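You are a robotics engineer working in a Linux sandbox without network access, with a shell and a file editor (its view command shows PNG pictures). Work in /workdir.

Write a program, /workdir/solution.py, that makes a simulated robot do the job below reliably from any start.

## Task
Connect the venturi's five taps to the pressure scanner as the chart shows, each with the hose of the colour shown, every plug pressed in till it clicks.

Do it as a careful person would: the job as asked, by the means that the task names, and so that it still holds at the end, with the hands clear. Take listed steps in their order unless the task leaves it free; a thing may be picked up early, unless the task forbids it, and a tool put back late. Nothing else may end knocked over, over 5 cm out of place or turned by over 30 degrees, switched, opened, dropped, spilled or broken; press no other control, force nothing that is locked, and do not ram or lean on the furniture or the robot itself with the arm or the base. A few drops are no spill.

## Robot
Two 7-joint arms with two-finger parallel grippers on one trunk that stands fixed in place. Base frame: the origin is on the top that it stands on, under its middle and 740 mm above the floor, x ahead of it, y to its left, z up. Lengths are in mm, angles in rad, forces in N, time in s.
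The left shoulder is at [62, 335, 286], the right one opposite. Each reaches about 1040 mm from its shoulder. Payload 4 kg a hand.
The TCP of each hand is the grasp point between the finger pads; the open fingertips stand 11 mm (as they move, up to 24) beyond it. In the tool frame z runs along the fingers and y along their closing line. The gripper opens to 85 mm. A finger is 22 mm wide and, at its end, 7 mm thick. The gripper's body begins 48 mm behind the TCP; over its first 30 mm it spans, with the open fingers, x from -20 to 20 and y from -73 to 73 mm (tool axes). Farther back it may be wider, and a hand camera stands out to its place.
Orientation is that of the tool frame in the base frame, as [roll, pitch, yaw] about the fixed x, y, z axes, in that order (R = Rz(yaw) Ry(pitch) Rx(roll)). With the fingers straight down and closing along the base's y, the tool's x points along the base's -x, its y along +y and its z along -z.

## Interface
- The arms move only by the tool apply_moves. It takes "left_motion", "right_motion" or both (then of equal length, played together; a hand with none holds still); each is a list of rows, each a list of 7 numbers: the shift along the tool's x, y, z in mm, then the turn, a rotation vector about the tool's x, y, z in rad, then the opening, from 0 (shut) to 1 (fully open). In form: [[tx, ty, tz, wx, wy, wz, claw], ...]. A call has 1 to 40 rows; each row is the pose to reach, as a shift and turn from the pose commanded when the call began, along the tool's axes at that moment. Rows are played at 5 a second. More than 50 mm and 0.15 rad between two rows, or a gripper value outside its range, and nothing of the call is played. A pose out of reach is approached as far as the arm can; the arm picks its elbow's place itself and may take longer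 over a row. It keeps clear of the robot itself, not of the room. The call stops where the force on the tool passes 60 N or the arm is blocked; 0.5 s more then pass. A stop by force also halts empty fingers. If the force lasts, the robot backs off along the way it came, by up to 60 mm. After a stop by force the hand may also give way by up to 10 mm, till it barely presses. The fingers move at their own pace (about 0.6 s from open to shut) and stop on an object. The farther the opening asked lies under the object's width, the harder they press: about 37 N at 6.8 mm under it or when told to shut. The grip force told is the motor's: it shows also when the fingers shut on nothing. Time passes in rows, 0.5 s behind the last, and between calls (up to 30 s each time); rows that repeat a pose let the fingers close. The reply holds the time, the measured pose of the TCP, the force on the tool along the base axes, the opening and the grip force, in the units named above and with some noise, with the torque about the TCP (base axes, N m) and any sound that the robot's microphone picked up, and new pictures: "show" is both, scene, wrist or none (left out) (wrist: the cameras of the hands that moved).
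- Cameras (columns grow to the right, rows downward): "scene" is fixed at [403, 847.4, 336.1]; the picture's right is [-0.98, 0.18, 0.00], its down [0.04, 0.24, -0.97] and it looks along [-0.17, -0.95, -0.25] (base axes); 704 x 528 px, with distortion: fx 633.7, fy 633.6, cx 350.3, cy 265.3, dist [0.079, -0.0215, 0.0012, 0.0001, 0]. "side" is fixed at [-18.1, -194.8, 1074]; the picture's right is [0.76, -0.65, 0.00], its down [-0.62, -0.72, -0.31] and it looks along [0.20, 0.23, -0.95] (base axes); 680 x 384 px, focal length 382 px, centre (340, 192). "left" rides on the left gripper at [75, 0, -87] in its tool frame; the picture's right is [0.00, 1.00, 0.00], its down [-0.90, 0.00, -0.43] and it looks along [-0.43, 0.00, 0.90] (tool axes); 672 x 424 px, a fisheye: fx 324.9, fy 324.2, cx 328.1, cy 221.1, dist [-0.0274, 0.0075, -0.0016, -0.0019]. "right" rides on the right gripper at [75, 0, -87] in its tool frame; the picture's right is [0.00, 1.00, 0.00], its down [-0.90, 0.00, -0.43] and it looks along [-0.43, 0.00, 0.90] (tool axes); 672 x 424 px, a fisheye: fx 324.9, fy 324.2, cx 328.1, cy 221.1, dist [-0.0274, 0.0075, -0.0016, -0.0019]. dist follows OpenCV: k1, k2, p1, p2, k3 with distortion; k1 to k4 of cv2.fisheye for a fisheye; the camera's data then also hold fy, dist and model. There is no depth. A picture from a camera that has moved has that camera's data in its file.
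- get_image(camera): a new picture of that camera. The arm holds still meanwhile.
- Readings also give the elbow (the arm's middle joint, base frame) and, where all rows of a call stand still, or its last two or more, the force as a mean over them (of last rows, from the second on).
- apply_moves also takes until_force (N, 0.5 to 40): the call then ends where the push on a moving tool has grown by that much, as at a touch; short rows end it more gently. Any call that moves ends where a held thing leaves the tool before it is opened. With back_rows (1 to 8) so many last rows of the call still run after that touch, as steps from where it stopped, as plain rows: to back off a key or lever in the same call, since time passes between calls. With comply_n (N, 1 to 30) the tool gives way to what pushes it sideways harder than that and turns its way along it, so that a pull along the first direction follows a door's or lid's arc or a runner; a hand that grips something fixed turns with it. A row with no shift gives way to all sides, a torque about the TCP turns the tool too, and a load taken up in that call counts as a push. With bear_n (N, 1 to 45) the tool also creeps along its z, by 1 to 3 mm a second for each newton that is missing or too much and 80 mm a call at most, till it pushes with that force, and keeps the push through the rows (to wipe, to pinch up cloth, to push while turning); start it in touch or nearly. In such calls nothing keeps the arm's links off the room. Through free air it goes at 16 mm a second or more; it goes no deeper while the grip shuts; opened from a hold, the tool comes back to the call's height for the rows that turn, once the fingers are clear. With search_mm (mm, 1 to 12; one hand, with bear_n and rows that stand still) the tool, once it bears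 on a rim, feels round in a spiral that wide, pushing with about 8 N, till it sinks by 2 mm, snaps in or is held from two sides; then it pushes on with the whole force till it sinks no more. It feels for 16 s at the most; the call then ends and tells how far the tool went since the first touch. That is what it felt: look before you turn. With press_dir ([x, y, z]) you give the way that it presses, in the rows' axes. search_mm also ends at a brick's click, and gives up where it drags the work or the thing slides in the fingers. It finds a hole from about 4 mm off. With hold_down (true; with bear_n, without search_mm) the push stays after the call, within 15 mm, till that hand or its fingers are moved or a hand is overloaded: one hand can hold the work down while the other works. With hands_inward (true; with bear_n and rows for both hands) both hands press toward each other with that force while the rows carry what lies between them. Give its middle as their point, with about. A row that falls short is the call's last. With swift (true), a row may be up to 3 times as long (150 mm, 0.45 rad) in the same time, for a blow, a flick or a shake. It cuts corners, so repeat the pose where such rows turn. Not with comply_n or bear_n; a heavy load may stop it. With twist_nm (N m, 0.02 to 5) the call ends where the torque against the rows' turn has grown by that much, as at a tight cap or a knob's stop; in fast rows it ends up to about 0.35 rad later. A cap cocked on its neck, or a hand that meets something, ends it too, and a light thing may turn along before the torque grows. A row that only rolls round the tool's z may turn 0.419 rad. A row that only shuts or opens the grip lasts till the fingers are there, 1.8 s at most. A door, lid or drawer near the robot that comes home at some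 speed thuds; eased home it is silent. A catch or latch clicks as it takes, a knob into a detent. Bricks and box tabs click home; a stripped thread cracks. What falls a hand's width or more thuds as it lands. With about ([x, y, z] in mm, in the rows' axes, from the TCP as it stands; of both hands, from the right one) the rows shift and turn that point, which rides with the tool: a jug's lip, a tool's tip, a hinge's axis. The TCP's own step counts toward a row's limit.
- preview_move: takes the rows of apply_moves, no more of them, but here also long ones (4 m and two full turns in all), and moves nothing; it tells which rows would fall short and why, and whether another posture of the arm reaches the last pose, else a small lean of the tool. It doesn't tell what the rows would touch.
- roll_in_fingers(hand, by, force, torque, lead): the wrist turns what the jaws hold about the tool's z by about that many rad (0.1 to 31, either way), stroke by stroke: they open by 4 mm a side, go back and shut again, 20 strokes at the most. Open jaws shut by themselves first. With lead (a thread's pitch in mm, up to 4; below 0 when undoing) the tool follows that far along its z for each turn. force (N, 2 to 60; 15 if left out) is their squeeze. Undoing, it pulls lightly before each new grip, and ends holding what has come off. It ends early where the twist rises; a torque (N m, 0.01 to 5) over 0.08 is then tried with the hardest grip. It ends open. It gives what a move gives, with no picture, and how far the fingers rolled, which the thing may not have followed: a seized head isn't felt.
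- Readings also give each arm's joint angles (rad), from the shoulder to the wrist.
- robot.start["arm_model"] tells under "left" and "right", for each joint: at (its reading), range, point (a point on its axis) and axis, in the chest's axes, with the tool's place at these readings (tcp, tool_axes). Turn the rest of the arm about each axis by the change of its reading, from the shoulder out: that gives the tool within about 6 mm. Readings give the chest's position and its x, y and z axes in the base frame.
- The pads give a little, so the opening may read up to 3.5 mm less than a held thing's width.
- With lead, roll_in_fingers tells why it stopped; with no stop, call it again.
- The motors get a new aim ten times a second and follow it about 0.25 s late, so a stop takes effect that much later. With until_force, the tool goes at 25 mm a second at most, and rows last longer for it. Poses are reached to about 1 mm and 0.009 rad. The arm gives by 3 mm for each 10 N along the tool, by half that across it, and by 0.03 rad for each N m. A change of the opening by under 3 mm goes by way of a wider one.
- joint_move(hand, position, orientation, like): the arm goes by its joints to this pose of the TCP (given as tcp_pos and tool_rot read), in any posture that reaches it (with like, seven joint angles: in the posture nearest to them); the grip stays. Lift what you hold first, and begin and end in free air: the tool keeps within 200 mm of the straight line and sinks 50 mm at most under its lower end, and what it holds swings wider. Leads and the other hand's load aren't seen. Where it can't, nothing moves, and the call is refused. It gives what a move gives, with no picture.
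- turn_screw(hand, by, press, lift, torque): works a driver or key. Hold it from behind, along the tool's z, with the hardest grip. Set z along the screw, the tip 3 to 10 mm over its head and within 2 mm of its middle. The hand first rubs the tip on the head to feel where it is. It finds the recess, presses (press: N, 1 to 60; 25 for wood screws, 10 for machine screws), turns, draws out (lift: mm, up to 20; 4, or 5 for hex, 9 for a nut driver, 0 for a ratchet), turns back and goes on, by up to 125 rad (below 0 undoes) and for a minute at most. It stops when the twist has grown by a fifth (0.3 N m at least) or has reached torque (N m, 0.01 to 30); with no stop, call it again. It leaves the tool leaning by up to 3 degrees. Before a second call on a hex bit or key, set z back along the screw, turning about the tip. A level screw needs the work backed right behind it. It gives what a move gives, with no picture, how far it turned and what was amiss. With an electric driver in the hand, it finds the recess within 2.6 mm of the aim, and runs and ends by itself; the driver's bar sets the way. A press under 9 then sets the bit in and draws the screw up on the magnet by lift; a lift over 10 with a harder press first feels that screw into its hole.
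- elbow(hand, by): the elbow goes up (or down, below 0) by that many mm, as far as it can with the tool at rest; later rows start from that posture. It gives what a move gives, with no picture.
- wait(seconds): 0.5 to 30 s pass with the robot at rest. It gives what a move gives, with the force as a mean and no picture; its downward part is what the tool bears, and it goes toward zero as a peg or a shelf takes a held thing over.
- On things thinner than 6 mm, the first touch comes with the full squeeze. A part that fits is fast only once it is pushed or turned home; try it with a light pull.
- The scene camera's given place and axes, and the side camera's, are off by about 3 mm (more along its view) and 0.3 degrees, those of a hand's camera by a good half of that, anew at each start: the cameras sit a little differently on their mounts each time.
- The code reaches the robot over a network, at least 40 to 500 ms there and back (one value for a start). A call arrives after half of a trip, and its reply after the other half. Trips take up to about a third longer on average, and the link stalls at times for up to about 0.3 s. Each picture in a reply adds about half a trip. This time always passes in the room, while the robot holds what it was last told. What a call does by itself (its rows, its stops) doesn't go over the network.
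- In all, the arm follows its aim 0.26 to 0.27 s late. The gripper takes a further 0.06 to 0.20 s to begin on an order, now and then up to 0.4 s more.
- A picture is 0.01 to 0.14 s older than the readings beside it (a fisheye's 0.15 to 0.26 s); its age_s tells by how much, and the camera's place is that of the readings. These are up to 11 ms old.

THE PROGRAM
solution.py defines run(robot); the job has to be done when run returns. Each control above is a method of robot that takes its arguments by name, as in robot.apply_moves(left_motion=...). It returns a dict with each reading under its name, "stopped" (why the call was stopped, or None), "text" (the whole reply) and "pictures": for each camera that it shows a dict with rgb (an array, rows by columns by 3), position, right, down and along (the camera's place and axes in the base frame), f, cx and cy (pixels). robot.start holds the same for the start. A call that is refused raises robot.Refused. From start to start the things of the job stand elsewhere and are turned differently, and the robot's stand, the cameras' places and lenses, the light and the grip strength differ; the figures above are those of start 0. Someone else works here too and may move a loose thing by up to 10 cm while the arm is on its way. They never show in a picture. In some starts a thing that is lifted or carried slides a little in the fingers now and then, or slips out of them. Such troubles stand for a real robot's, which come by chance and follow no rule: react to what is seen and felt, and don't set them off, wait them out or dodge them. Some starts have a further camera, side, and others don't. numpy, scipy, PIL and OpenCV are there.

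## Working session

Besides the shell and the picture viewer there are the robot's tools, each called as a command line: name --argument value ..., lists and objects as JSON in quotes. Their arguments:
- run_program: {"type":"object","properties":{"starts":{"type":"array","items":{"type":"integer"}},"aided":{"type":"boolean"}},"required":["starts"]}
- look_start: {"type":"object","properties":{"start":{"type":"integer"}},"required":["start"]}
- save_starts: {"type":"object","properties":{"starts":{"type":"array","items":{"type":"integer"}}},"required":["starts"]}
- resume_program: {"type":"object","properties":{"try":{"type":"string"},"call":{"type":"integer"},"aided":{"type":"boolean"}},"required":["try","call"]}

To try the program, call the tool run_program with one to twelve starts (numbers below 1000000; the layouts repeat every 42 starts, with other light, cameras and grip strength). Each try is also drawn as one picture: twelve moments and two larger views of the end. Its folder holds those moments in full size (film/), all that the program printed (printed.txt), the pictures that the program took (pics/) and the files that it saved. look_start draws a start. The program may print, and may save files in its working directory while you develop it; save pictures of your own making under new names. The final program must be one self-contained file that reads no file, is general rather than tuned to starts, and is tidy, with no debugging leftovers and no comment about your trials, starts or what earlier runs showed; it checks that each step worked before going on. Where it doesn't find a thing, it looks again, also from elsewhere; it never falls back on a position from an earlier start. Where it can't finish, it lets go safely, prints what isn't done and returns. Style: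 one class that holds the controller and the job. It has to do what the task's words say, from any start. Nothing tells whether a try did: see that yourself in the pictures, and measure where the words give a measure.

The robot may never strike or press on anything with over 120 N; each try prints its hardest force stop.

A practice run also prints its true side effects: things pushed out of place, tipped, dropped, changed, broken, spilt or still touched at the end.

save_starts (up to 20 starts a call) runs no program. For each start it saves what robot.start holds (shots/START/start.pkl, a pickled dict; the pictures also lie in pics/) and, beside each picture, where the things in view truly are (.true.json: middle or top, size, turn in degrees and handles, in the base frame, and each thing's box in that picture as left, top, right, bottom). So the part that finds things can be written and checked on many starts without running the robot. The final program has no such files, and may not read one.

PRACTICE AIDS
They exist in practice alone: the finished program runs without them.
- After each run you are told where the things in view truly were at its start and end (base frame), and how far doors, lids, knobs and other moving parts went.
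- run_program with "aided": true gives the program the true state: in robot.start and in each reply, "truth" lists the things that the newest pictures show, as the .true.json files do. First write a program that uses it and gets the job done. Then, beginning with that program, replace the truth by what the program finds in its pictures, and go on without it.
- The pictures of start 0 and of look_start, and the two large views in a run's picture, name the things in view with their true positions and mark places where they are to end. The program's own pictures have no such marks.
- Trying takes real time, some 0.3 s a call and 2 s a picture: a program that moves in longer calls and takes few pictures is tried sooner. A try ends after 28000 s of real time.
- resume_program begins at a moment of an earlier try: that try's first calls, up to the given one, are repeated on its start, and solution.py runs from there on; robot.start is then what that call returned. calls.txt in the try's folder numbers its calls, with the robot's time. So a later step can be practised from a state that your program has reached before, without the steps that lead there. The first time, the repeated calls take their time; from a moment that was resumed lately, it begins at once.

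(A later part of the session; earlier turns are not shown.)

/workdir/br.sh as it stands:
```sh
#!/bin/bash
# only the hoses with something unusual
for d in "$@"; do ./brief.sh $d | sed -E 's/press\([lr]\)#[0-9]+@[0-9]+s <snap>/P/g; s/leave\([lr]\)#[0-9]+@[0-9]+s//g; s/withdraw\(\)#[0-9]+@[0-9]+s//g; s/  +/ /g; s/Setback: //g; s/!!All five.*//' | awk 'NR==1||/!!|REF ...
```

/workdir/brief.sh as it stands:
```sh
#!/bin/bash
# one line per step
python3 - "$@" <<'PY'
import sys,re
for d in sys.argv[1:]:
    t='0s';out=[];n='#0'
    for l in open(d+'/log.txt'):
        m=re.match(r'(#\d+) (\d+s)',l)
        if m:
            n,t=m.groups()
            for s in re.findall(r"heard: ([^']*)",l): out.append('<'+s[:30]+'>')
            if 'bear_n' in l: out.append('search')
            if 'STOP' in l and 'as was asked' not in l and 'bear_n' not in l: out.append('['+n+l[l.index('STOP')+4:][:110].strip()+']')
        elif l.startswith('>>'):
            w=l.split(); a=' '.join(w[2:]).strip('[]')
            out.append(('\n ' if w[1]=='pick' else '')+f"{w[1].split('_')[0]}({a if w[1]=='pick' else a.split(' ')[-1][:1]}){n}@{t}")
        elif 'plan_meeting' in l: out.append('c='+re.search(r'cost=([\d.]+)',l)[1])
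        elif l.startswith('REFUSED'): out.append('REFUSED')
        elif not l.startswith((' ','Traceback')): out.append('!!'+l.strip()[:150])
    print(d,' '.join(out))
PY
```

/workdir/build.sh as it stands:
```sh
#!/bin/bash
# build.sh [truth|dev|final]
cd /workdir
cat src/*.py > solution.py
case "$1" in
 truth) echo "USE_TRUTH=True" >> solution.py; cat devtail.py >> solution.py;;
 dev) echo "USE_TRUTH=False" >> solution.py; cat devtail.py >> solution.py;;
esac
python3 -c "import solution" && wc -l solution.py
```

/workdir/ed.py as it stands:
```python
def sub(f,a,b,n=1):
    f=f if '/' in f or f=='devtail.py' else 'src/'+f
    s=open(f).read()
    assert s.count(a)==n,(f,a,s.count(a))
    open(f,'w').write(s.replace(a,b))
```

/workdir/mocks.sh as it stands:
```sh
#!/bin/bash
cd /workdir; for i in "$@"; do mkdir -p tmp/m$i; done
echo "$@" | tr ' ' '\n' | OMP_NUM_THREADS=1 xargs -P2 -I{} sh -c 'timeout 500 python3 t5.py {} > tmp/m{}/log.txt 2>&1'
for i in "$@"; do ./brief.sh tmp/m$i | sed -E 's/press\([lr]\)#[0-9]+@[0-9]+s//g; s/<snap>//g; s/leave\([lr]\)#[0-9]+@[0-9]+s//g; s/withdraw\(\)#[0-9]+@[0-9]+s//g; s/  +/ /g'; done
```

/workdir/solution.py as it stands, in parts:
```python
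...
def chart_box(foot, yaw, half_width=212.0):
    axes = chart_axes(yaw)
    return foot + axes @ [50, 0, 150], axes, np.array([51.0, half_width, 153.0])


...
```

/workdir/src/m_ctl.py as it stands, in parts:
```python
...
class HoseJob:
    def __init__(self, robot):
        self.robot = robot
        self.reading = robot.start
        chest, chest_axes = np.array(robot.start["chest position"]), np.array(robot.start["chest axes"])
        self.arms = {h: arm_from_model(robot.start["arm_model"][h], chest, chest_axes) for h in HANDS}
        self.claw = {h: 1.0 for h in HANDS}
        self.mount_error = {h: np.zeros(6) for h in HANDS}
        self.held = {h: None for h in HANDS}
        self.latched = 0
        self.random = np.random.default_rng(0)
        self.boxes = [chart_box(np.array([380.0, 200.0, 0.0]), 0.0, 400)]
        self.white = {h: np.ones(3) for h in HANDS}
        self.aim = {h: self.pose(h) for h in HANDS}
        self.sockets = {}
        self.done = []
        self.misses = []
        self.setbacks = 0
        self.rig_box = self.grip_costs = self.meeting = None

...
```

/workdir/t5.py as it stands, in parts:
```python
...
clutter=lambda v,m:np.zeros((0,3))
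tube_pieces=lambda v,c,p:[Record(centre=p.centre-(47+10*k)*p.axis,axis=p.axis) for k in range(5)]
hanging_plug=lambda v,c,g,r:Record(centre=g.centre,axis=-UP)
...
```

```bash
cd /workdir && sed -i 's/Record(centre=p.centre-(47+10\*k)\*p.axis,axis=p.axis) for k in range(5)/Record(centre=p.centre-(27+10*k)*p.axis,axis=p.axis,bare=c!="white") for k in range(13)/' t5.py; ./build.sh dev; ./mocks.sh 3 13 | cut -c1-300; grep plan_draw tmp/m3/log.txt | cut -c1-200
```

```text
1698 solution.py
tmp/m3 
 pick(red)#29@39s take(l)#43@49s c=1.05 !!AttributeError: 'types.SimpleNamespace' object has no attribute 'score'
tmp/m13 
 pick(red)#29@39s take(r)#43@45s c=2.31 !!AttributeError: 'types.SimpleNamespace' object has no attribute 'score'
```

```bash
cd /workdir && cat t5.py
```

```text
import sys
exec(open('solution.py').read())
from mock import *
SAVE=False
i=int(sys.argv[1])
m=Mock(globals(),i); j=HoseJob(m); m.start['text']=m.r['text']=''; m.start['stopped']=m.r['stopped']=None
c=[t for t in m.start['truth'] if t['name']=='hose chart'][0]
foot=np.array(c['centre'])*[1,1,0]-96.5*heading(c['yaw']+90)
rows=np.array([[205,160,50.7,0],[325,160,49.2,0.]])
read_chart=lambda v:(foot,c['yaw']+90,dict(zip(COLOURS,[(0,1),(1,3),(2,0),(3,4),(4,2)])))
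find_rows=lambda v:rows
adjust_rows=lambda v,r:(rows,j.mount_error,np.full(10,5))
scanner_white=lambda v,p:np.ones(3)
clutter=lambda v,m:np.zeros((0,3))
tube_pieces=lambda v,c,p:[Record(centre=p.centre-(27+10*k)*p.axis,axis=p.axis,bare=c!="white") for k in range(13)]
hanging_plug=lambda v,c,g,r:Record(centre=g.centre,axis=-UP)
held_plug=lambda v,c,g:g
lying_plugs=lambda v,c:[Record(centre=p.centre,axis=p.axis,score=1) for p in true_plugs(v.truth,c)]
plug_near=lambda v,c,p:p
vacancy=lambda *a:-1
_am=m.apply_moves
def am(**k):
    r=dict(_am(**k)); r['text']='heard: snap' if k.get('until_force')==15 else ''; return r
m.apply_moves=am
_grip=j.grip; _grasp=j.grasp; m.minw={}; tube=[0]
def grasp(c,p):
    tube[0]=p.hold.index; _grasp(c,p); tube[0]=0
def grip(h,w):
    if tube[0] and w==0: m.minw[h]=6
    _grip(h,w)
j.grasp=grasp; j.grip=grip
j.run()
```

```bash
cd /workdir && sed -i 's/Record(centre=g.centre,axis=-UP)/Record(centre=g.centre,axis=-UP,score=1)/' t5.py; ./mocks.sh 3 13 | cut -c1-300; grep plan_draw tmp/m3/log.txt | cut -c1-200
```

```text
tmp/m3 
 pick(red)#29@39s take(l)#43@49s c=1.05 plug(r)#56@58s let(l)#56@58s take(r)#60@58s c=3.41 plug(r)#80@82s 
 pick(blue)#103@90s take(r)#117@97s c=0.48 plug(b)#131@104s 
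 pick(white)#156@116s take(l)#175@128s c=0.94 plug(w)#192@144s 
 pick(yellow)#215@153s take(r)#234@171s c=2.14 plug(y)#246@175s 
 pick(green)#270@186s take(l)#287@198s c=1.22 plug(g)#302@208s check()#320@208s plugged()#320@208s !!All five hoses are connected.
tmp/m13 
 pick(red)#29@39s take(r)#43@45s c=2.31 plug(r)#59@58s 
 pick(blue)#82@66s take(r)#97@76s c=0.47 plug(b)#111@84s 
 pick(white)#135@94s take(l)#155@109s c=0.92 plug(w)#171@123s 
 pick(yellow)#194@132s take(r)#211@145s c=2.78 plug(y)#227@160s 
 pick(green)#251@169s take(l)#267@180s c=0.43 plug(g)#282@191s let(l)#282@191s take(r)#287@191s c=1.68 plug(g)#304@208s check()#322@208s plugged()#322@208s !!All five hoses are connected.
  = plan_draw [left [0.99 0.11 0.  ]] -> [[ 0.  0. 40.] [109.27  12.61  40.  ]] (0.0s)
```

run_program --starts '[139,128,130,129,140,132,143,145,147,142,150,148]'

```text
start 139: the program ran to its end; ended at 793 s after 377 calls; force stops 0; side effects: none; picture: runs/026_start139/film.png
truly, at the start (base frame, mm): red pressure hose middle [247.0, -275.0, 5.0]; red hose plug middle [132.0, -258.0, 8.0], turned -86.0 degrees; red hose plug middle [355.0, -234.0, 8.0], turned -81.0 degrees; yellow pressure hose middle [279.0, -351.0, 4.0]; yellow hose plug middle [162.0, -355.0, 8.0], turned -75.0 degrees; yellow hose plug middle [382.0, -295.0, 8.0], turned -75.0 degrees; green pressure hose middle [271.0, -87.0, 4.0]; green hose plug middle [154.0, -76.0, 8.0], turned -82.0 degrees; green hose plug middle [380.0, -45.0, 8.0], turned -82.0 degrees; blue pressure hose middle [331.0, -235.0, 4.0]; blue hose plug middle [214.0, -220.0, 8.0], turned -84.0 degrees; blue hose plug middle [441.0, -196.0, 8.0], turned -84.0 degrees; white pressure hose middle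 [389.0, -141.0, 4.0]; white hose plug middle [294.0, -74.0, 8.0], turned -112.0 degrees; white hose plug middle [505.0, -158.0, 8.0], turned -112.0 degrees; hose chart middle [559.0, 220.0, 133.0], turned -85.0 degrees
truly, at the end (base frame, mm): red pressure hose middle [329.0, 266.0, 91.0]; red hose plug middle [255.0, 270.0, 57.0], turned 14.0 degrees; red hose plug middle [375.0, 215.0, 55.0], turned 104.0 degrees; yellow pressure hose middle [330.0, 175.0, 103.0]; yellow hose plug middle [375.0, 105.0, 55.0], turned 39.0 degrees; yellow hose plug middle [255.0, 215.0, 57.0], turned 37.0 degrees; green pressure hose middle [324.0, 199.0, 106.0]; green hose plug middle [255.0, 160.0, 57.0], turned -89.0 degrees; green hose plug middle [375.0, 270.0, 55.0], turned -100.0 degrees; blue pressure hose middle [305.0, 59.0, 112.0]; blue hose plug middle [255.0, 105.0, 57.0], turned -90.0 degrees; blue hose plug middle [376.0, 50.0, 55.0], turned 161.0 degrees; white pressure hose middle [299.0, 119.0, 100.0]; white hose plug middle [375.0, 160.0, 55.0], turned 159.0 degrees; white hose plug middle [255.0, 50.0, 57.0], turned 136.0 degrees

start 128: the program ran to its end; ended at 738 s after 333 calls; force stops 0; side effects: none; picture: runs/026_start128/film.png
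truly, at the start (base frame, mm): red pressure hose middle [202.0, -36.0, 5.0]; red hose plug middle [102.0, 27.0, 8.0], turned -109.0 degrees; red hose plug middle [319.0, -50.0, 9.0], turned -110.0 degrees; yellow pressure hose middle [245.0, -285.0, 4.0]; yellow hose plug middle [132.0, -256.0, 8.0], turned -91.0 degrees; yellow hose plug middle [360.0, -261.0, 8.0], turned -91.0 degrees; green pressure hose middle [288.0, -44.0, 4.0]; green hose plug middle [183.0, 8.0, 8.0], turned -103.0 degrees; green hose plug middle [405.0, -44.0, 8.0], turned -103.0 degrees; blue pressure hose middle [334.0, -202.0, 4.0]; blue hose plug middle [221.0, -168.0, 8.0], turned -94.0 degrees; blue hose plug middle [449.0, -182.0, 8.0], turned -94.0 degrees; white pressure hose middle [293.0, -91.0, 6.0]; white hose plug middle [198.0, -29.0, 9.0], turned -112.0 degrees; white hose plug middle [407.0, -88.0, 8.0], turned -99.0 degrees; venturi logbook middle [628.0, -290.0, 7.0], turned -177.0 degrees
truly, at the end (base frame, mm): red pressure hose middle [307.0, 271.0, 109.0]; red hose plug middle [255.0, 320.0, 57.0], turned -42.0 degrees; red hose plug middle [375.0, 265.0, 55.0], turned -152.0 degrees; yellow pressure hose middle [322.0, 217.0, 113.0]; yellow hose plug middle [255.0, 265.0, 57.0], turned -39.0 degrees; yellow hose plug middle [375.0, 155.0, 55.0], turned 131.0 degrees; green pressure hose middle [304.0, 275.0, 109.0]; green hose plug middle [375.0, 320.0, 55.0], turned -163.0 degrees; green hose plug middle [255.0, 210.0, 57.0], turned 118.0 degrees; blue pressure hose middle [306.0, 109.0, 113.0]; blue hose plug middle [255.0, 155.0, 57.0], turned -85.0 degrees; blue hose plug middle [375.0, 100.0, 55.0], turned 159.0 degrees; white pressure hose middle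 [298.0, 169.0, 99.0]; white hose plug middle [375.0, 210.0, 55.0], turned 162.0 degrees; white hose plug middle [255.0, 100.0, 57.0], turned 144.0 degrees; cell thumb nut middle [310.0, 665.0, 8.0], turned -90.0 degrees

start 130: the program ran to its end; ended at 769 s after 335 calls; force stops 0; side effects: none; picture: runs/026_start130/film.png
truly, at the start (base frame, mm): red pressure hose middle [236.0, -266.0, 4.0]; red hose plug middle [119.0, -256.0, 8.0], turned -82.0 degrees; red hose plug middle [345.0, -223.0, 8.0], turned -81.0 degrees; yellow pressure hose middle [245.0, -376.0, 4.0]; yellow hose plug middle [157.0, -299.0, 8.0], turned -118.0 degrees; yellow hose plug middle [358.0, -406.0, 8.0], turned -118.0 degrees; green pressure hose middle [203.0, -63.0, 4.0]; green hose plug middle [99.0, -11.0, 8.0], turned -104.0 degrees; green hose plug middle [321.0, -64.0, 8.0], turned -104.0 degrees; blue pressure hose middle [411.0, -262.0, 4.0]; blue hose plug middle [294.0, -275.0, 8.0], turned -70.0 degrees; blue hose plug middle [509.0, -199.0, 8.0], turned -70.0 degrees; white pressure hose middle [366.0, -169.0, 4.0]; white hose plug middle [249.0, -167.0, 8.0], turned -77.0 degrees; white hose plug middle [471.0, -118.0, 8.0], turned -77.0 degrees; venturi logbook middle [628.0, -340.0, 7.0], turned -177.0 degrees
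truly, at the end (base frame, mm): red pressure hose middle [307.0, 219.0, 104.0]; red hose plug middle [255.0, 270.0, 57.0], turned -55.0 degrees; red hose plug middle [375.0, 215.0, 55.0], turned -140.0 degrees; yellow pressure hose middle [326.0, 175.0, 107.0]; yellow hose plug middle [375.0, 105.0, 55.0], turned 32.0 degrees; yellow hose plug middle [255.0, 215.0, 57.0], turned 87.0 degrees; green pressure hose middle [323.0, 200.0, 109.0]; green hose plug middle [255.0, 160.0, 57.0], turned -88.0 degrees; green hose plug middle [375.0, 270.0, 55.0], turned -99.0 degrees; blue pressure hose middle [319.0, 103.0, 107.0]; blue hose plug middle [375.0, 50.0, 55.0], turned 120.0 degrees; blue hose plug middle [255.0, 105.0, 57.0], turned 103.0 degrees; white pressure hose middle [304.0, 117.0, 102.0]; white hose plug middle [375.0, 159.0, 55.0], turned 150.0 degrees; white hose plug middle [255.0, 50.0, 57.0], turned 57.0 degrees; cell thumb nut middle [375.0, 615.0, 8.0], turned -90.0 degrees

start 129: the program ran to its end; ended at 832 s after 376 calls; force stops 0; side effects: none; picture: runs/026_start129/film.png
truly, at the start (base frame, mm): red pressure hose middle [430.0, -46.0, 4.0]; red hose plug middle [325.0, 8.0, 8.0], turned -104.0 degrees; red hose plug middle [547.0, -48.0, 8.0], turned -104.0 degrees; yellow pressure hose middle [226.0, -288.0, 4.0]; yellow hose plug middle [122.0, -234.0, 8.0], turned -104.0 degrees; yellow hose plug middle [343.0, -291.0, 8.0], turned -104.0 degrees; green pressure hose middle [357.0, -59.0, 8.0]; green hose plug middle [244.0, -26.0, 8.0], turned -93.0 degrees; green hose plug middle [473.0, -40.0, 8.0], turned -95.0 degrees; blue pressure hose middle [311.0, -250.0, 4.0]; blue hose plug middle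 [195.0, -232.0, 8.0], turned -86.0 degrees; blue hose plug middle [423.0, -214.0, 8.0], turned -86.0 degrees; white pressure hose middle [378.0, -134.0, 4.0]; white hose plug middle [261.0, -121.0, 8.0], turned -83.0 degrees; white hose plug middle [488.0, -94.0, 8.0], turned -83.0 degrees; hose chart middle [594.0, 228.0, 133.0], turned -91.0 degrees
truly, at the end (base frame, mm): red pressure hose middle [302.0, 276.0, 117.0]; red hose plug middle [255.0, 320.0, 57.0], turned 169.0 degrees; red hose plug middle [375.0, 265.0, 55.0], turned -119.0 degrees; yellow pressure hose middle [314.0, 208.0, 110.0]; yellow hose plug middle [255.0, 265.0, 57.0], turned -40.0 degrees; yellow hose plug middle [375.0, 155.0, 55.0], turned 153.0 degrees; green pressure hose middle [326.0, 256.0, 111.0]; green hose plug middle [255.0, 210.0, 57.0], turned 31.0 degrees; green hose plug middle [375.0, 320.0, 55.0], turned -45.0 degrees; blue pressure hose middle [305.0, 107.0, 112.0]; blue hose plug middle [255.0, 155.0, 57.0], turned -89.0 degrees; blue hose plug middle [375.0, 100.0, 55.0], turned -180.0 degrees; white pressure hose middle [300.0, 168.0, 98.0]; white hose plug middle [375.0, 210.0, 55.0], turned -179.0 degrees; white hose plug middle [255.0, 100.0, 57.0], turned 143.0 degrees; cell thumb nut middle [310.0, 665.0, 8.0], turned -90.0 degrees

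start 140: the program ran to its end; ended at 749 s after 337 calls; force stops 0; side effects: none; picture: runs/026_start140/film.png
truly, at the start (base frame, mm): red pressure hose middle [196.0, -173.0, 5.0]; red hose plug middle [100.0, -105.0, 8.0], turned -112.0 degrees; red hose plug middle [312.0, -193.0, 8.0], turned -113.0 degrees; yellow pressure hose middle [266.0, -304.0, 4.0]; yellow hose plug middle [165.0, -245.0, 8.0], turned -107.0 degrees; yellow hose plug middle [383.0, -311.0, 8.0], turned -107.0 degrees; green pressure hose middle [218.0, -30.0, 4.0]; green hose plug middle [111.0, 17.0, 8.0], turned -100.0 degrees; green hose plug middle [335.0, -23.0, 8.0], turned -100.0 degrees; blue pressure hose middle [297.0, -187.0, 4.0]; blue hose plug middle [185.0, -151.0, 8.0], turned -94.0 degrees; blue hose plug middle [413.0, -168.0, 8.0], turned -94.0 degrees; white pressure hose middle [371.0, -107.0, 4.0]; white hose plug middle [255.0, -98.0, 8.0], turned -81.0 degrees; white hose plug middle [480.0, -62.0, 8.0], turned -81.0 degrees; hose chart middle [544.0, 252.0, 133.0], turned -89.0 degrees
truly, at the end (base frame, mm): red pressure hose middle [307.0, 269.0, 104.0]; red hose plug middle [255.0, 320.0, 57.0], turned -38.0 degrees; red hose plug middle [375.0, 265.0, 55.0], turned -140.0 degrees; yellow pressure hose middle [327.0, 223.0, 107.0]; yellow hose plug middle [375.0, 155.0, 55.0], turned 16.0 degrees; yellow hose plug middle [255.0, 265.0, 57.0], turned 89.0 degrees; green pressure hose middle [324.0, 252.0, 110.0]; green hose plug middle [255.0, 210.0, 57.0], turned -53.0 degrees; green hose plug middle [375.0, 320.0, 55.0], turned -107.0 degrees; blue pressure hose middle [306.0, 114.0, 113.0]; blue hose plug middle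 [254.0, 155.0, 57.0], turned -79.0 degrees; blue hose plug middle [375.0, 100.0, 55.0], turned 135.0 degrees; white pressure hose middle [303.0, 168.0, 104.0]; white hose plug middle [375.0, 209.0, 55.0], turned 161.0 degrees; white hose plug middle [255.0, 100.0, 57.0], turned 80.0 degrees; cell thumb nut middle [310.0, 665.0, 8.0], turned -90.0 degrees

start 132: the program ran to its end; ended at 951 s after 406 calls; force stops 0; side effects: none; picture: runs/026_start132/film.png
truly, at the start (base frame, mm): red pressure hose middle [240.0, -162.0, 4.0]; red hose plug middle [125.0, -139.0, 8.0], turned -88.0 degrees; red hose plug middle [352.0, -132.0, 8.0], turned -88.0 degrees; yellow pressure hose middle [192.0, -302.0, 4.0]; yellow hose plug middle [84.0, -259.0, 8.0], turned -98.0 degrees; yellow hose plug middle [309.0, -293.0, 8.0], turned -98.0 degrees; green pressure hose middle [363.0, -40.0, 4.0]; green hose plug middle [256.0, -6.0, 8.0], turned -96.0 degrees; green hose plug middle [483.0, -29.0, 8.0], turned -96.0 degrees; blue pressure hose middle [117.0, -201.0, 4.0]; blue hose plug middle [33.0, -119.0, 8.0], turned -121.0 degrees; blue hose plug middle [228.0, -237.0, 8.0], turned -121.0 degrees; white pressure hose middle [293.0, -99.0, 4.0]; white hose plug middle [177.0, -85.0, 8.0], turned -84.0 degrees; white hose plug middle [404.0, -60.0, 8.0], turned -83.0 degrees; hose chart middle [509.0, 222.0, 133.0], turned -97.0 degrees
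truly, at the end (base frame, mm): red pressure hose middle [280.0, 313.0, 92.0]; red hose plug middle [325.0, 265.0, 55.0], turned 32.0 degrees; red hose plug middle [205.0, 320.0, 57.0], turned 11.0 degrees; yellow pressure hose middle [275.0, 224.0, 107.0]; yellow hose plug middle [325.0, 155.0, 55.0], turned 81.0 degrees; yellow hose plug middle [205.0, 265.0, 57.0], turned 76.0 degrees; green pressure hose middle [252.0, 275.0, 105.0]; green hose plug middle [325.0, 320.0, 55.0], turned 174.0 degrees; green hose plug middle [205.0, 210.0, 57.0], turned 134.0 degrees; blue pressure hose middle [255.0, 106.0, 113.0]; blue hose plug middle [205.0, 155.0, 57.0], turned -70.0 degrees; blue hose plug middle [325.0, 100.0, 55.0], turned -155.0 degrees; white pressure hose middle [274.0, 143.0, 104.0]; white hose plug middle [205.0, 100.0, 57.0], turned -24.0 degrees; white hose plug middle [325.0, 210.0, 55.0], turned -134.0 degrees; cell thumb nut middle [325.0, 665.0, 8.0], turned -90.0 degrees

start 143: the program ran to its end; ended at 959 s after 383 calls; force stops 0; side effects: none; picture: runs/026_start143/film.png
truly, at the start (base frame, mm): red pressure hose middle [346.0, -64.0, 4.0]; red hose plug middle [241.0, -11.0, 8.0], turned -104.0 degrees; red hose plug middle [463.0, -65.0, 8.0], turned -104.0 degrees; yellow pressure hose middle [257.0, -211.0, 7.0]; yellow hose plug middle [140.0, -224.0, 8.0], turned 82.0 degrees; yellow hose plug middle [369.0, -246.0, 8.0], turned 87.0 degrees; green pressure hose middle [224.0, -48.0, 5.0]; green hose plug middle [116.0, -3.0, 8.0], turned -99.0 degrees; green hose plug middle [341.0, -39.0, 9.0], turned -98.0 degrees; blue pressure hose middle [165.0, -253.0, 4.0]; blue hose plug middle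 [56.0, -208.0, 8.0], turned -100.0 degrees; blue hose plug middle [281.0, -245.0, 8.0], turned -99.0 degrees; white pressure hose middle [258.0, -129.0, 4.0]; white hose plug middle [158.0, -69.0, 8.0], turned -108.0 degrees; white hose plug middle [375.0, -138.0, 8.0], turned -108.0 degrees; venturi logbook middle [578.0, -290.0, 7.0], turned -177.0 degrees
truly, at the end (base frame, mm): red pressure hose middle [279.0, 310.0, 97.0]; red hose plug middle [325.0, 265.0, 55.0], turned 48.0 degrees; red hose plug middle [205.0, 320.0, 57.0], turned -17.0 degrees; yellow pressure hose middle [271.0, 218.0, 107.0]; yellow hose plug middle [205.0, 265.0, 57.0], turned 137.0 degrees; yellow hose plug middle [325.0, 155.0, 55.0], turned 32.0 degrees; green pressure hose middle [276.0, 260.0, 109.0]; green hose plug middle [205.0, 210.0, 57.0], turned 36.0 degrees; green hose plug middle [325.0, 320.0, 55.0], turned -18.0 degrees; blue pressure hose middle [252.0, 111.0, 99.0]; blue hose plug middle [205.0, 155.0, 57.0], turned -134.0 degrees; blue hose plug middle [325.0, 100.0, 55.0], turned 141.0 degrees; white pressure hose middle [255.0, 172.0, 102.0]; white hose plug middle [325.0, 210.0, 55.0], turned 38.0 degrees; white hose plug middle [205.0, 100.0, 57.0], turned 158.0 degrees; hose chart middle [491.0, 315.0, 133.0], turned -86.0 degrees

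start 145: the program ran to its end; ended at 742 s after 354 calls; force stops 0; side effects: none; picture: runs/026_start145/film.png
truly, at the start (base frame, mm): red pressure hose middle [201.0, -159.0, 7.0]; red hose plug middle [84.0, -170.0, 8.0], turned -71.0 degrees; red hose plug middle [301.0, -98.0, 8.0], turned -72.0 degrees; yellow pressure hose middle [306.0, -345.0, 4.0]; yellow hose plug middle [190.0, -356.0, 8.0], turned -72.0 degrees; yellow hose plug middle [406.0, -284.0, 8.0], turned -72.0 degrees; green pressure hose middle [319.0, -99.0, 4.0]; green hose plug middle [202.0, -98.0, 8.0], turned -78.0 degrees; green hose plug middle [424.0, -47.0, 8.0], turned -77.0 degrees; blue pressure hose middle [338.0, -249.0, 4.0]; blue hose plug middle [222.0, -230.0, 8.0], turned -86.0 degrees; blue hose plug middle [449.0, -215.0, 8.0], turned -86.0 degrees; white pressure hose middle [217.0, -120.0, 4.0]; white hose plug middle [138.0, -29.0, 8.0], turned -122.0 degrees; white hose plug middle [317.0, -187.0, 8.0], turned -142.0 degrees; hose chart middle [558.0, 134.0, 133.0], turned -91.0 degrees
truly, at the end (base frame, mm): red pressure hose middle [308.0, 220.0, 108.0]; red hose plug middle [255.0, 270.0, 57.0], turned -50.0 degrees; red hose plug middle [375.0, 215.0, 55.0], turned -145.0 degrees; yellow pressure hose middle [322.0, 166.0, 113.0]; yellow hose plug middle [255.0, 215.0, 57.0], turned -42.0 degrees; yellow hose plug middle [375.0, 105.0, 55.0], turned 138.0 degrees; green pressure hose middle [305.0, 225.0, 109.0]; green hose plug middle [375.0, 270.0, 55.0], turned 165.0 degrees; green hose plug middle [254.0, 160.0, 58.0], turned 70.0 degrees; blue pressure hose middle [306.0, 61.0, 112.0]; blue hose plug middle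 [255.0, 105.0, 57.0], turned -86.0 degrees; blue hose plug middle [375.0, 50.0, 55.0], turned 142.0 degrees; white pressure hose middle [298.0, 113.0, 100.0]; white hose plug middle [375.0, 160.0, 55.0], turned 163.0 degrees; white hose plug middle [255.0, 50.0, 57.0], turned -146.0 degrees; cell thumb nut middle [375.0, 615.0, 8.0], turned -90.0 degrees

start 147: the program ran to its end; ended at 754 s after 342 calls; force stops 0; side effects: none; picture: runs/026_start147/film.png
truly, at the start (base frame, mm): red pressure hose middle [333.0, -215.0, 4.0]; red hose plug middle [218.0, -192.0, 8.0], turned -88.0 degrees; red hose plug middle [445.0, -185.0, 8.0], turned -88.0 degrees; yellow pressure hose middle [267.0, -356.0, 4.0]; yellow hose plug middle [155.0, -324.0, 8.0], turned -93.0 degrees; yellow hose plug middle [382.0, -337.0, 8.0], turned -93.0 degrees; green pressure hose middle [296.0, -102.0, 7.0]; green hose plug middle [182.0, -68.0, 8.0], turned -92.0 degrees; green hose plug middle [413.0, -89.0, 8.0], turned -98.0 degrees; blue pressure hose middle [348.0, -297.0, 4.0]; blue hose plug middle [243.0, -243.0, 8.0], turned -104.0 degrees; blue hose plug middle [464.0, -299.0, 8.0], turned -104.0 degrees; white pressure hose middle [220.0, -110.0, 4.0]; white hose plug middle [105.0, -130.0, 8.0], turned -67.0 degrees; white hose plug middle [316.0, -42.0, 8.0], turned -67.0 degrees; hose chart middle [582.0, 199.0, 133.0], turned -86.0 degrees
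truly, at the end (base frame, mm): red pressure hose middle [307.0, 223.0, 112.0]; red hose plug middle [255.0, 270.0, 57.0], turned -46.0 degrees; red hose plug middle [375.0, 215.0, 55.0], turned -159.0 degrees; yellow pressure hose middle [309.0, 152.0, 106.0]; yellow hose plug middle [255.0, 215.0, 57.0], turned -61.0 degrees; yellow hose plug middle [375.0, 105.0, 55.0], turned 160.0 degrees; green pressure hose middle [326.0, 206.0, 109.0]; green hose plug middle [255.0, 160.0, 57.0], turned 29.0 degrees; green hose plug middle [375.0, 270.0, 55.0], turned -29.0 degrees; blue pressure hose middle [304.0, 57.0, 112.0]; blue hose plug middle [255.0, 105.0, 57.0], turned -92.0 degrees; blue hose plug middle [375.0, 50.0, 55.0], turned -171.0 degrees; white pressure hose middle [326.0, 91.0, 103.0]; white hose plug middle [255.0, 50.0, 57.0], turned -47.0 degrees; white hose plug middle [375.0, 160.0, 55.0], turned -104.0 degrees; cell thumb nut middle [310.0, 615.0, 8.0], turned -90.0 degrees

start 142: the program ran to its end; ended at 777 s after 340 calls; force stops 0; side effects: none; picture: runs/026_start142/film.png
truly, at the start (base frame, mm): red pressure hose middle [207.0, -232.0, 4.0]; red hose plug middle [109.0, -167.0, 8.0], turned -110.0 degrees; red hose plug middle [323.0, -246.0, 8.0], turned -110.0 degrees; yellow pressure hose middle [362.0, -363.0, 4.0]; yellow hose plug middle [257.0, -312.0, 8.0], turned -103.0 degrees; yellow hose plug middle [479.0, -362.0, 8.0], turned -103.0 degrees; green pressure hose middle [240.0, -98.0, 12.0]; green hose plug middle [132.0, -54.0, 8.0], turned -99.0 degrees; green hose plug middle [356.0, -92.0, 8.0], turned -99.0 degrees; blue pressure hose middle [292.0, -294.0, 4.0]; blue hose plug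 middle [175.0, -266.0, 8.0], turned -91.0 degrees; blue hose plug middle [403.0, -273.0, 8.0], turned -92.0 degrees; white pressure hose middle [308.0, -122.0, 4.0]; white hose plug middle [194.0, -96.0, 8.0], turned -90.0 degrees; white hose plug middle [422.0, -94.0, 8.0], turned -90.0 degrees; hose chart middle [578.0, 82.0, 133.0], turned -88.0 degrees
truly, at the end (base frame, mm): red pressure hose middle [306.0, 219.0, 104.0]; red hose plug middle [255.0, 270.0, 57.0], turned -54.0 degrees; red hose plug middle [375.0, 215.0, 55.0], turned -151.0 degrees; yellow pressure hose middle [317.0, 174.0, 106.0]; yellow hose plug middle [375.0, 105.0, 55.0], turned 106.0 degrees; yellow hose plug middle [255.0, 214.0, 57.0], turned 140.0 degrees; green pressure hose middle [322.0, 201.0, 108.0]; green hose plug middle [255.0, 160.0, 57.0], turned -59.0 degrees; green hose plug middle [375.0, 270.0, 55.0], turned -117.0 degrees; blue pressure hose middle [306.0, 63.0, 114.0]; blue hose plug middle [255.0, 105.0, 57.0], turned -89.0 degrees; blue hose plug middle [375.0, 50.0, 55.0], turned 175.0 degrees; white pressure hose middle [299.0, 119.0, 100.0]; white hose plug middle [375.0, 160.0, 55.0], turned 165.0 degrees; white hose plug middle [255.0, 50.0, 57.0], turned 136.0 degrees; cell thumb nut middle [310.0, 615.0, 8.0], turned -90.0 degrees

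start 150: the program ran to its end; ended at 773 s after 341 calls; force stops 0; side effects: none; picture: runs/026_start150/film.png
truly, at the start (base frame, mm): red pressure hose middle [206.0, -174.0, 4.0]; red hose plug middle [92.0, -146.0, 8.0], turned -91.0 degrees; red hose plug middle [320.0, -149.0, 8.0], turned -91.0 degrees; yellow pressure hose middle [304.0, -276.0, 4.0]; yellow hose plug middle [188.0, -268.0, 8.0], turned -81.0 degrees; yellow hose plug middle [413.0, -232.0, 8.0], turned -81.0 degrees; green pressure hose middle [205.0, -58.0, 4.0]; green hose plug middle [85.0, -58.0, 8.0], turned -78.0 degrees; green hose plug middle [308.0, -10.0, 8.0], turned -78.0 degrees; blue pressure hose middle [212.0, -228.0, 4.0]; blue hose plug middle [104.0, -182.0, 8.0], turned -100.0 degrees; blue hose plug middle [329.0, -222.0, 8.0], turned -100.0 degrees; white pressure hose middle [270.0, -128.0, 4.0]; white hose plug middle [167.0, -78.0, 8.0], turned -103.0 degrees; white hose plug middle [390.0, -130.0, 8.0], turned -103.0 degrees; hose chart middle [511.0, 209.0, 133.0], turned -87.0 degrees
truly, at the end (base frame, mm): red pressure hose middle [280.0, 315.0, 91.0]; red hose plug middle [325.0, 265.0, 55.0], turned 32.0 degrees; red hose plug middle [205.0, 320.0, 57.0], turned 14.0 degrees; yellow pressure hose middle [265.0, 222.0, 103.0]; yellow hose plug middle [325.0, 155.0, 55.0], turned 129.0 degrees; yellow hose plug middle [205.0, 265.0, 57.0], turned 150.0 degrees; green pressure hose middle [275.0, 250.0, 105.0]; green hose plug middle [205.0, 210.0, 57.0], turned -75.0 degrees; green hose plug middle [325.0, 320.0, 55.0], turned -96.0 degrees; blue pressure hose middle [256.0, 111.0, 114.0]; blue hose plug middle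 [205.0, 155.0, 57.0], turned -81.0 degrees; blue hose plug middle [325.0, 100.0, 55.0], turned 146.0 degrees; white pressure hose middle [250.0, 168.0, 98.0]; white hose plug middle [325.0, 210.0, 55.0], turned 156.0 degrees; white hose plug middle [205.0, 100.0, 57.0], turned 158.0 degrees; cell thumb nut middle [325.0, 665.0, 8.0], turned -90.0 degrees

start 148: the program ran to its end; ended at 843 s after 338 calls; force stops 0; side effects: none; picture: runs/026_start148/film.png
truly, at the start (base frame, mm): red pressure hose middle [208.0, -120.0, 4.0]; red hose plug middle [87.0, -130.0, 8.0], turned -67.0 degrees; red hose plug middle [323.0, -82.0, 13.0], turned -90.0 degrees; yellow pressure hose middle [279.0, -374.0, 4.0]; yellow hose plug middle [192.0, -296.0, 8.0], turned -119.0 degrees; yellow hose plug middle [392.0, -406.0, 8.0], turned -119.0 degrees; green pressure hose middle [362.0, -89.0, 3.0]; green hose plug middle [249.0, -54.0, 8.0], turned -94.0 degrees; green hose plug middle [476.0, -77.0, 8.0], turned -96.0 degrees; blue pressure hose middle [261.0, -240.0, 4.0]; blue hose plug middle [157.0, -186.0, 8.0], turned -104.0 degrees; blue hose plug middle [378.0, -241.0, 8.0], turned -103.0 degrees; white pressure hose middle [207.0, -171.0, 7.0]; white hose plug middle [148.0, -67.0, 8.0], turned -134.0 degrees; white hose plug middle [298.0, -248.0, 12.0], turned -148.0 degrees; venturi logbook middle [628.0, -340.0, 7.0], turned -177.0 degrees
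truly, at the end (base frame, mm): red pressure hose middle [307.0, 219.0, 103.0]; red hose plug middle [255.0, 270.0, 57.0], turned -51.0 degrees; red hose plug middle [375.0, 215.0, 55.0], turned -144.0 degrees; yellow pressure hose middle [328.0, 173.0, 107.0]; yellow hose plug middle [375.0, 105.0, 55.0], turned 18.0 degrees; yellow hose plug middle [256.0, 215.0, 57.0], turned 89.0 degrees; green pressure hose middle [322.0, 207.0, 110.0]; green hose plug middle [255.0, 160.0, 57.0], turned 35.0 degrees; green hose plug middle [375.0, 270.0, 55.0], turned -30.0 degrees; blue pressure hose middle [306.0, 63.0, 111.0]; blue hose plug middle [255.0, 105.0, 57.0], turned -93.0 degrees; blue hose plug middle [375.0, 50.0, 55.0], turned 138.0 degrees; white pressure hose middle [322.0, 88.0, 104.0]; white hose plug middle [255.0, 50.0, 57.0], turned -118.0 degrees; white hose plug middle [375.0, 160.0, 55.0], turned -88.0 degrees
```

```bash
cd /workdir && cp -r src old/src026 && ./br.sh runs/026_start* | cut -c1-700; grep -h plan_draw runs/026_*/log.txt | cut -c1-150
```

```text
runs/026_start128 
runs/026_start129 
runs/026_start130 
runs/026_start132 
runs/026_start139 
runs/026_start140 
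runs/026_start142 
runs/026_start143 
runs/026_start145 
runs/026_start147 
runs/026_start148 
runs/026_start150 
  = plan_draw [left [-0.63  0.77 -0.  ]] -> [[ 0.  0. 40.] [-85.06 -69.75  40.  ]] (0.0s)
  = plan_draw [right [ 0.64 -0.76  0.  ]] -> [[ 0.  0. 40.] [ 70.94 -84.07  40.  ]] (0.0s)
```

```bash
cd /workdir && grep -H "Setback" runs/01[578]_*/log.txt runs/02[26]_*/log.txt | sed -E 's#runs/##; s#/log.txt:Setback##' | cut -c1-140 | sort | uniq -c; echo; cat sliptail.py
```

```text
      3 015_start0: the fingers missed the hanging plug
      1 015_start0: the hand did not get to the hanging plug
      1 015_start0: the hanging plug was not found
      1 015_start0: the plug in the left hand did not click
      1 015_start12: the fingers missed the hanging plug
      1 015_start12: the hanging plug was not found
      2 015_start13: no clear way for the right arm
      1 015_start15: no clear way for the right arm
      2 015_start15: the fingers missed the hanging plug
      1 015_start2: the hand did not get to the hanging plug
      1 015_start2: the hanging plug was not found
      1 015_start5: no clear way for the right arm
      1 015_start6: no clear way for the right arm
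      1 017_start23: the fingers missed the hanging plug
      1 018_start42: no clear way for the right arm
      1 018_start44: the hose no longer lies free where it was seen
      1 018_start54: the hanging plug was not found
      1 018_start57: the hose no longer lies free where it was seen
      2 018_start65: the fingers missed the hanging plug
      1 018_start66: the plug in the left hand did not click
      2 018_start7: no clear way for the left arm
      1 022_start88: the hand did not get to the hanging plug


SIM_CAP, REAL_CAP = 2200, 6000
_call2 = HoseJob.call
def call_slip(self, name, **kw):
    r = _call2(self, name, **kw)
    if not hasattr(self, 'slips'):
        self.slips = 0; self.rs = np.random.default_rng(int(abs(self.robot.start['left_tcp_pos'][0]) * 10))
    hs = [h for h in HANDS if (h + '_motion' in kw or kw.get('hand') == h) and self.held[h] and self.claw[h] == 0 and self.pose(h)[0][2] > 100]
    if hs and self.slips < 3 and self.rs.random() < 0.09:
        h = hs[self.rs.integers(len(hs))]; self.slips += 1
        print('Setback: EMULATED SLIP', h, self.pose(h)[0].round())
        _call2(self, 'apply_moves', **{h + '_motion': [[0, 0, 0, 0, 0, 0, 0.33]] * 5 + [[0, 0, 0, 0, 0, 0, 0]] * 3})
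        return 'slipped'
    return r
HoseJob.call = call_slip
```

View /workdir/runs/026_start132/film.png

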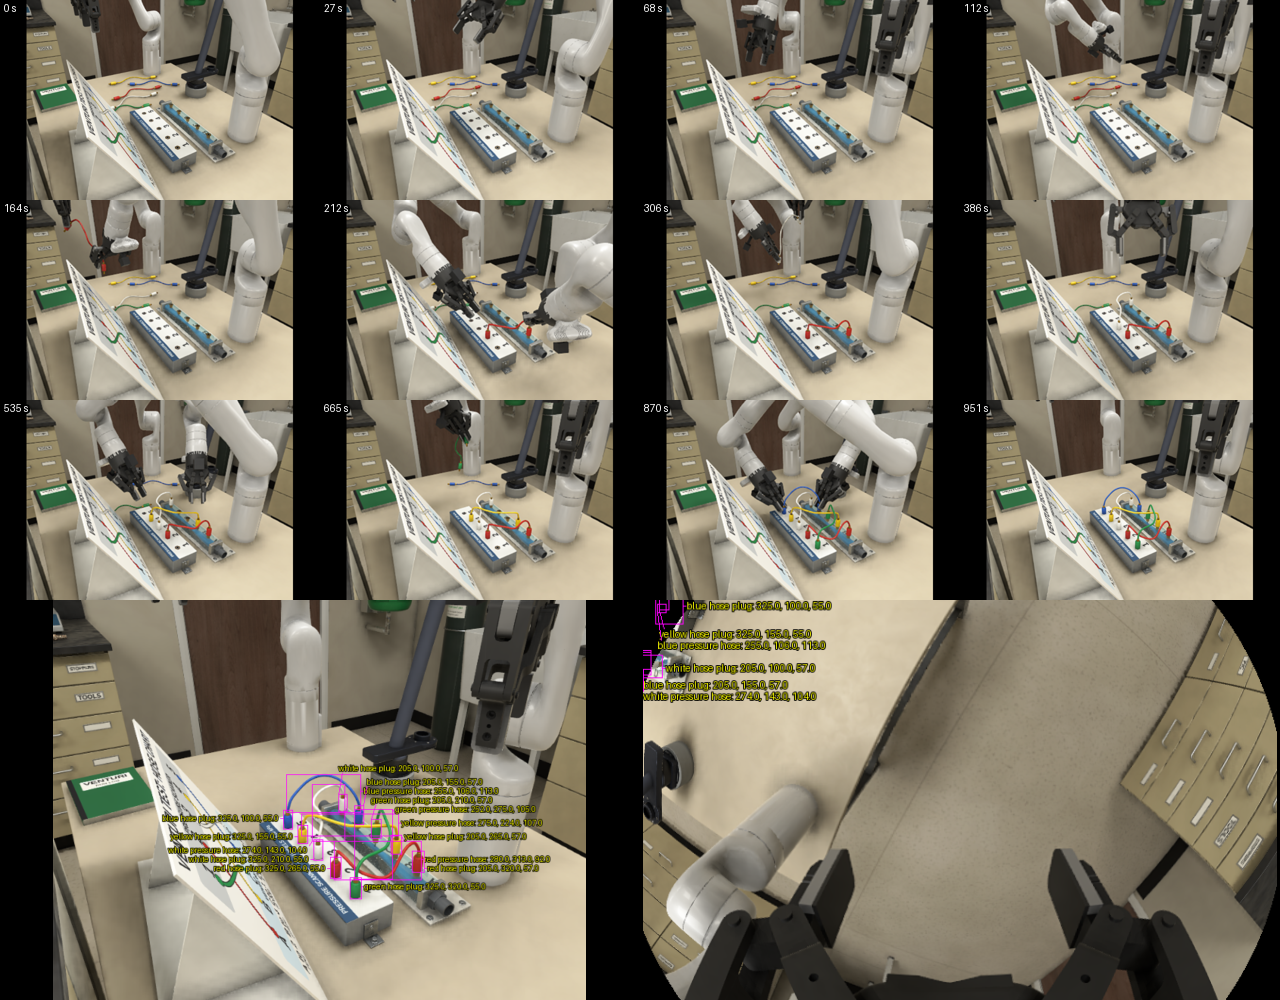

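```bash
cd /workdir && python3 - <<'E'
from ed import sub
sub('m_ctl.py','''        self.boxes = [chart_box(np.array([380.0, 200.0, 0.0]), 0.0, 400)]
''','''        self.boxes = [chart_box(np.array([380.0, 200.0, 0.0]), 0.0, 400)]  # the back of the bench, till it is seen
''')
E
./build.sh final; python3 - <<'E'
import ast,re,collections
s=open('/workdir/solution.py').read(); t=ast.parse(s)
words=collections.Counter(re.findall(r'\w+',s))
names=[n.name for n in ast.walk(t) if isinstance(n,ast.FunctionDef)]+[x.id for n in t.body if isinstance(n,ast.Assign) for x in ast.walk(n.targets[0]) if isinstance(x,ast.Name)]
print('unused',[n for n in names if words[n]<2])
for f in ast.walk(t):
    if isinstance(f,ast.FunctionDef):
        st={x.id for x in ast.walk(f) if isinstance(x,ast.Name) and isinstance(x.ctx,ast.Store)}|{a.arg for a in f.args.args}
        ld={x.id for x in ast.walk(f) if isinstance(x,ast.Name) and isinstance(x.ctx,ast.Load)}
        if st-ld-{'_','self'}: print(f.name,st-ld-{'_','self'})
print(max(map(len,s.splitlines())))
E
grep -n "#" solution.py | grep -v -- "# ----" | cut -c1-170; grep -n "print(\|open(" solution.py; ./build.sh dev
```

```text
1614 solution.py
unused ['__init__']
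120
227:AIM_AXES = frame([-0.26, 0.0, 0.966], [0.0, 1.0, 0.0])  # through the middle of what the fingers leave free
425:# A plug is a Record with the centre of its coloured body and its axis, which points to its tip.
426:# A grip is the same, in the tool's frame.
429:PICK_SLANT, AIR_SLANT, SAG = 42, 36, 4  # degrees between the fingers and the plug
536:# Half of a plug's outline. Columns: along the axis, aside, toward the camera (if the rear face shows, if the front
537:# face shows), rounding, outward aside, outward along, and whether the inside is brass.
550:BENCH_GLOW = np.float32([1.025, 1.0, 0.95])  # the tint that the bench throws on what is held above it
551:WHITE_BLOOM = 0.65  # pixels
787:WRIST_BEND = 0.25  # a move by the joints must not end with the wrist straighter than this
804:        self.boxes = [chart_box(np.array([380.0, 200.0, 0.0]), 0.0, 400)]  # the back of the bench, till it is seen
1540:            print("Setback:", trouble)
1610:        print("Not connected: " + ", ".join(undone) if undone else "All five hoses are connected.")
1698 solution.py
```

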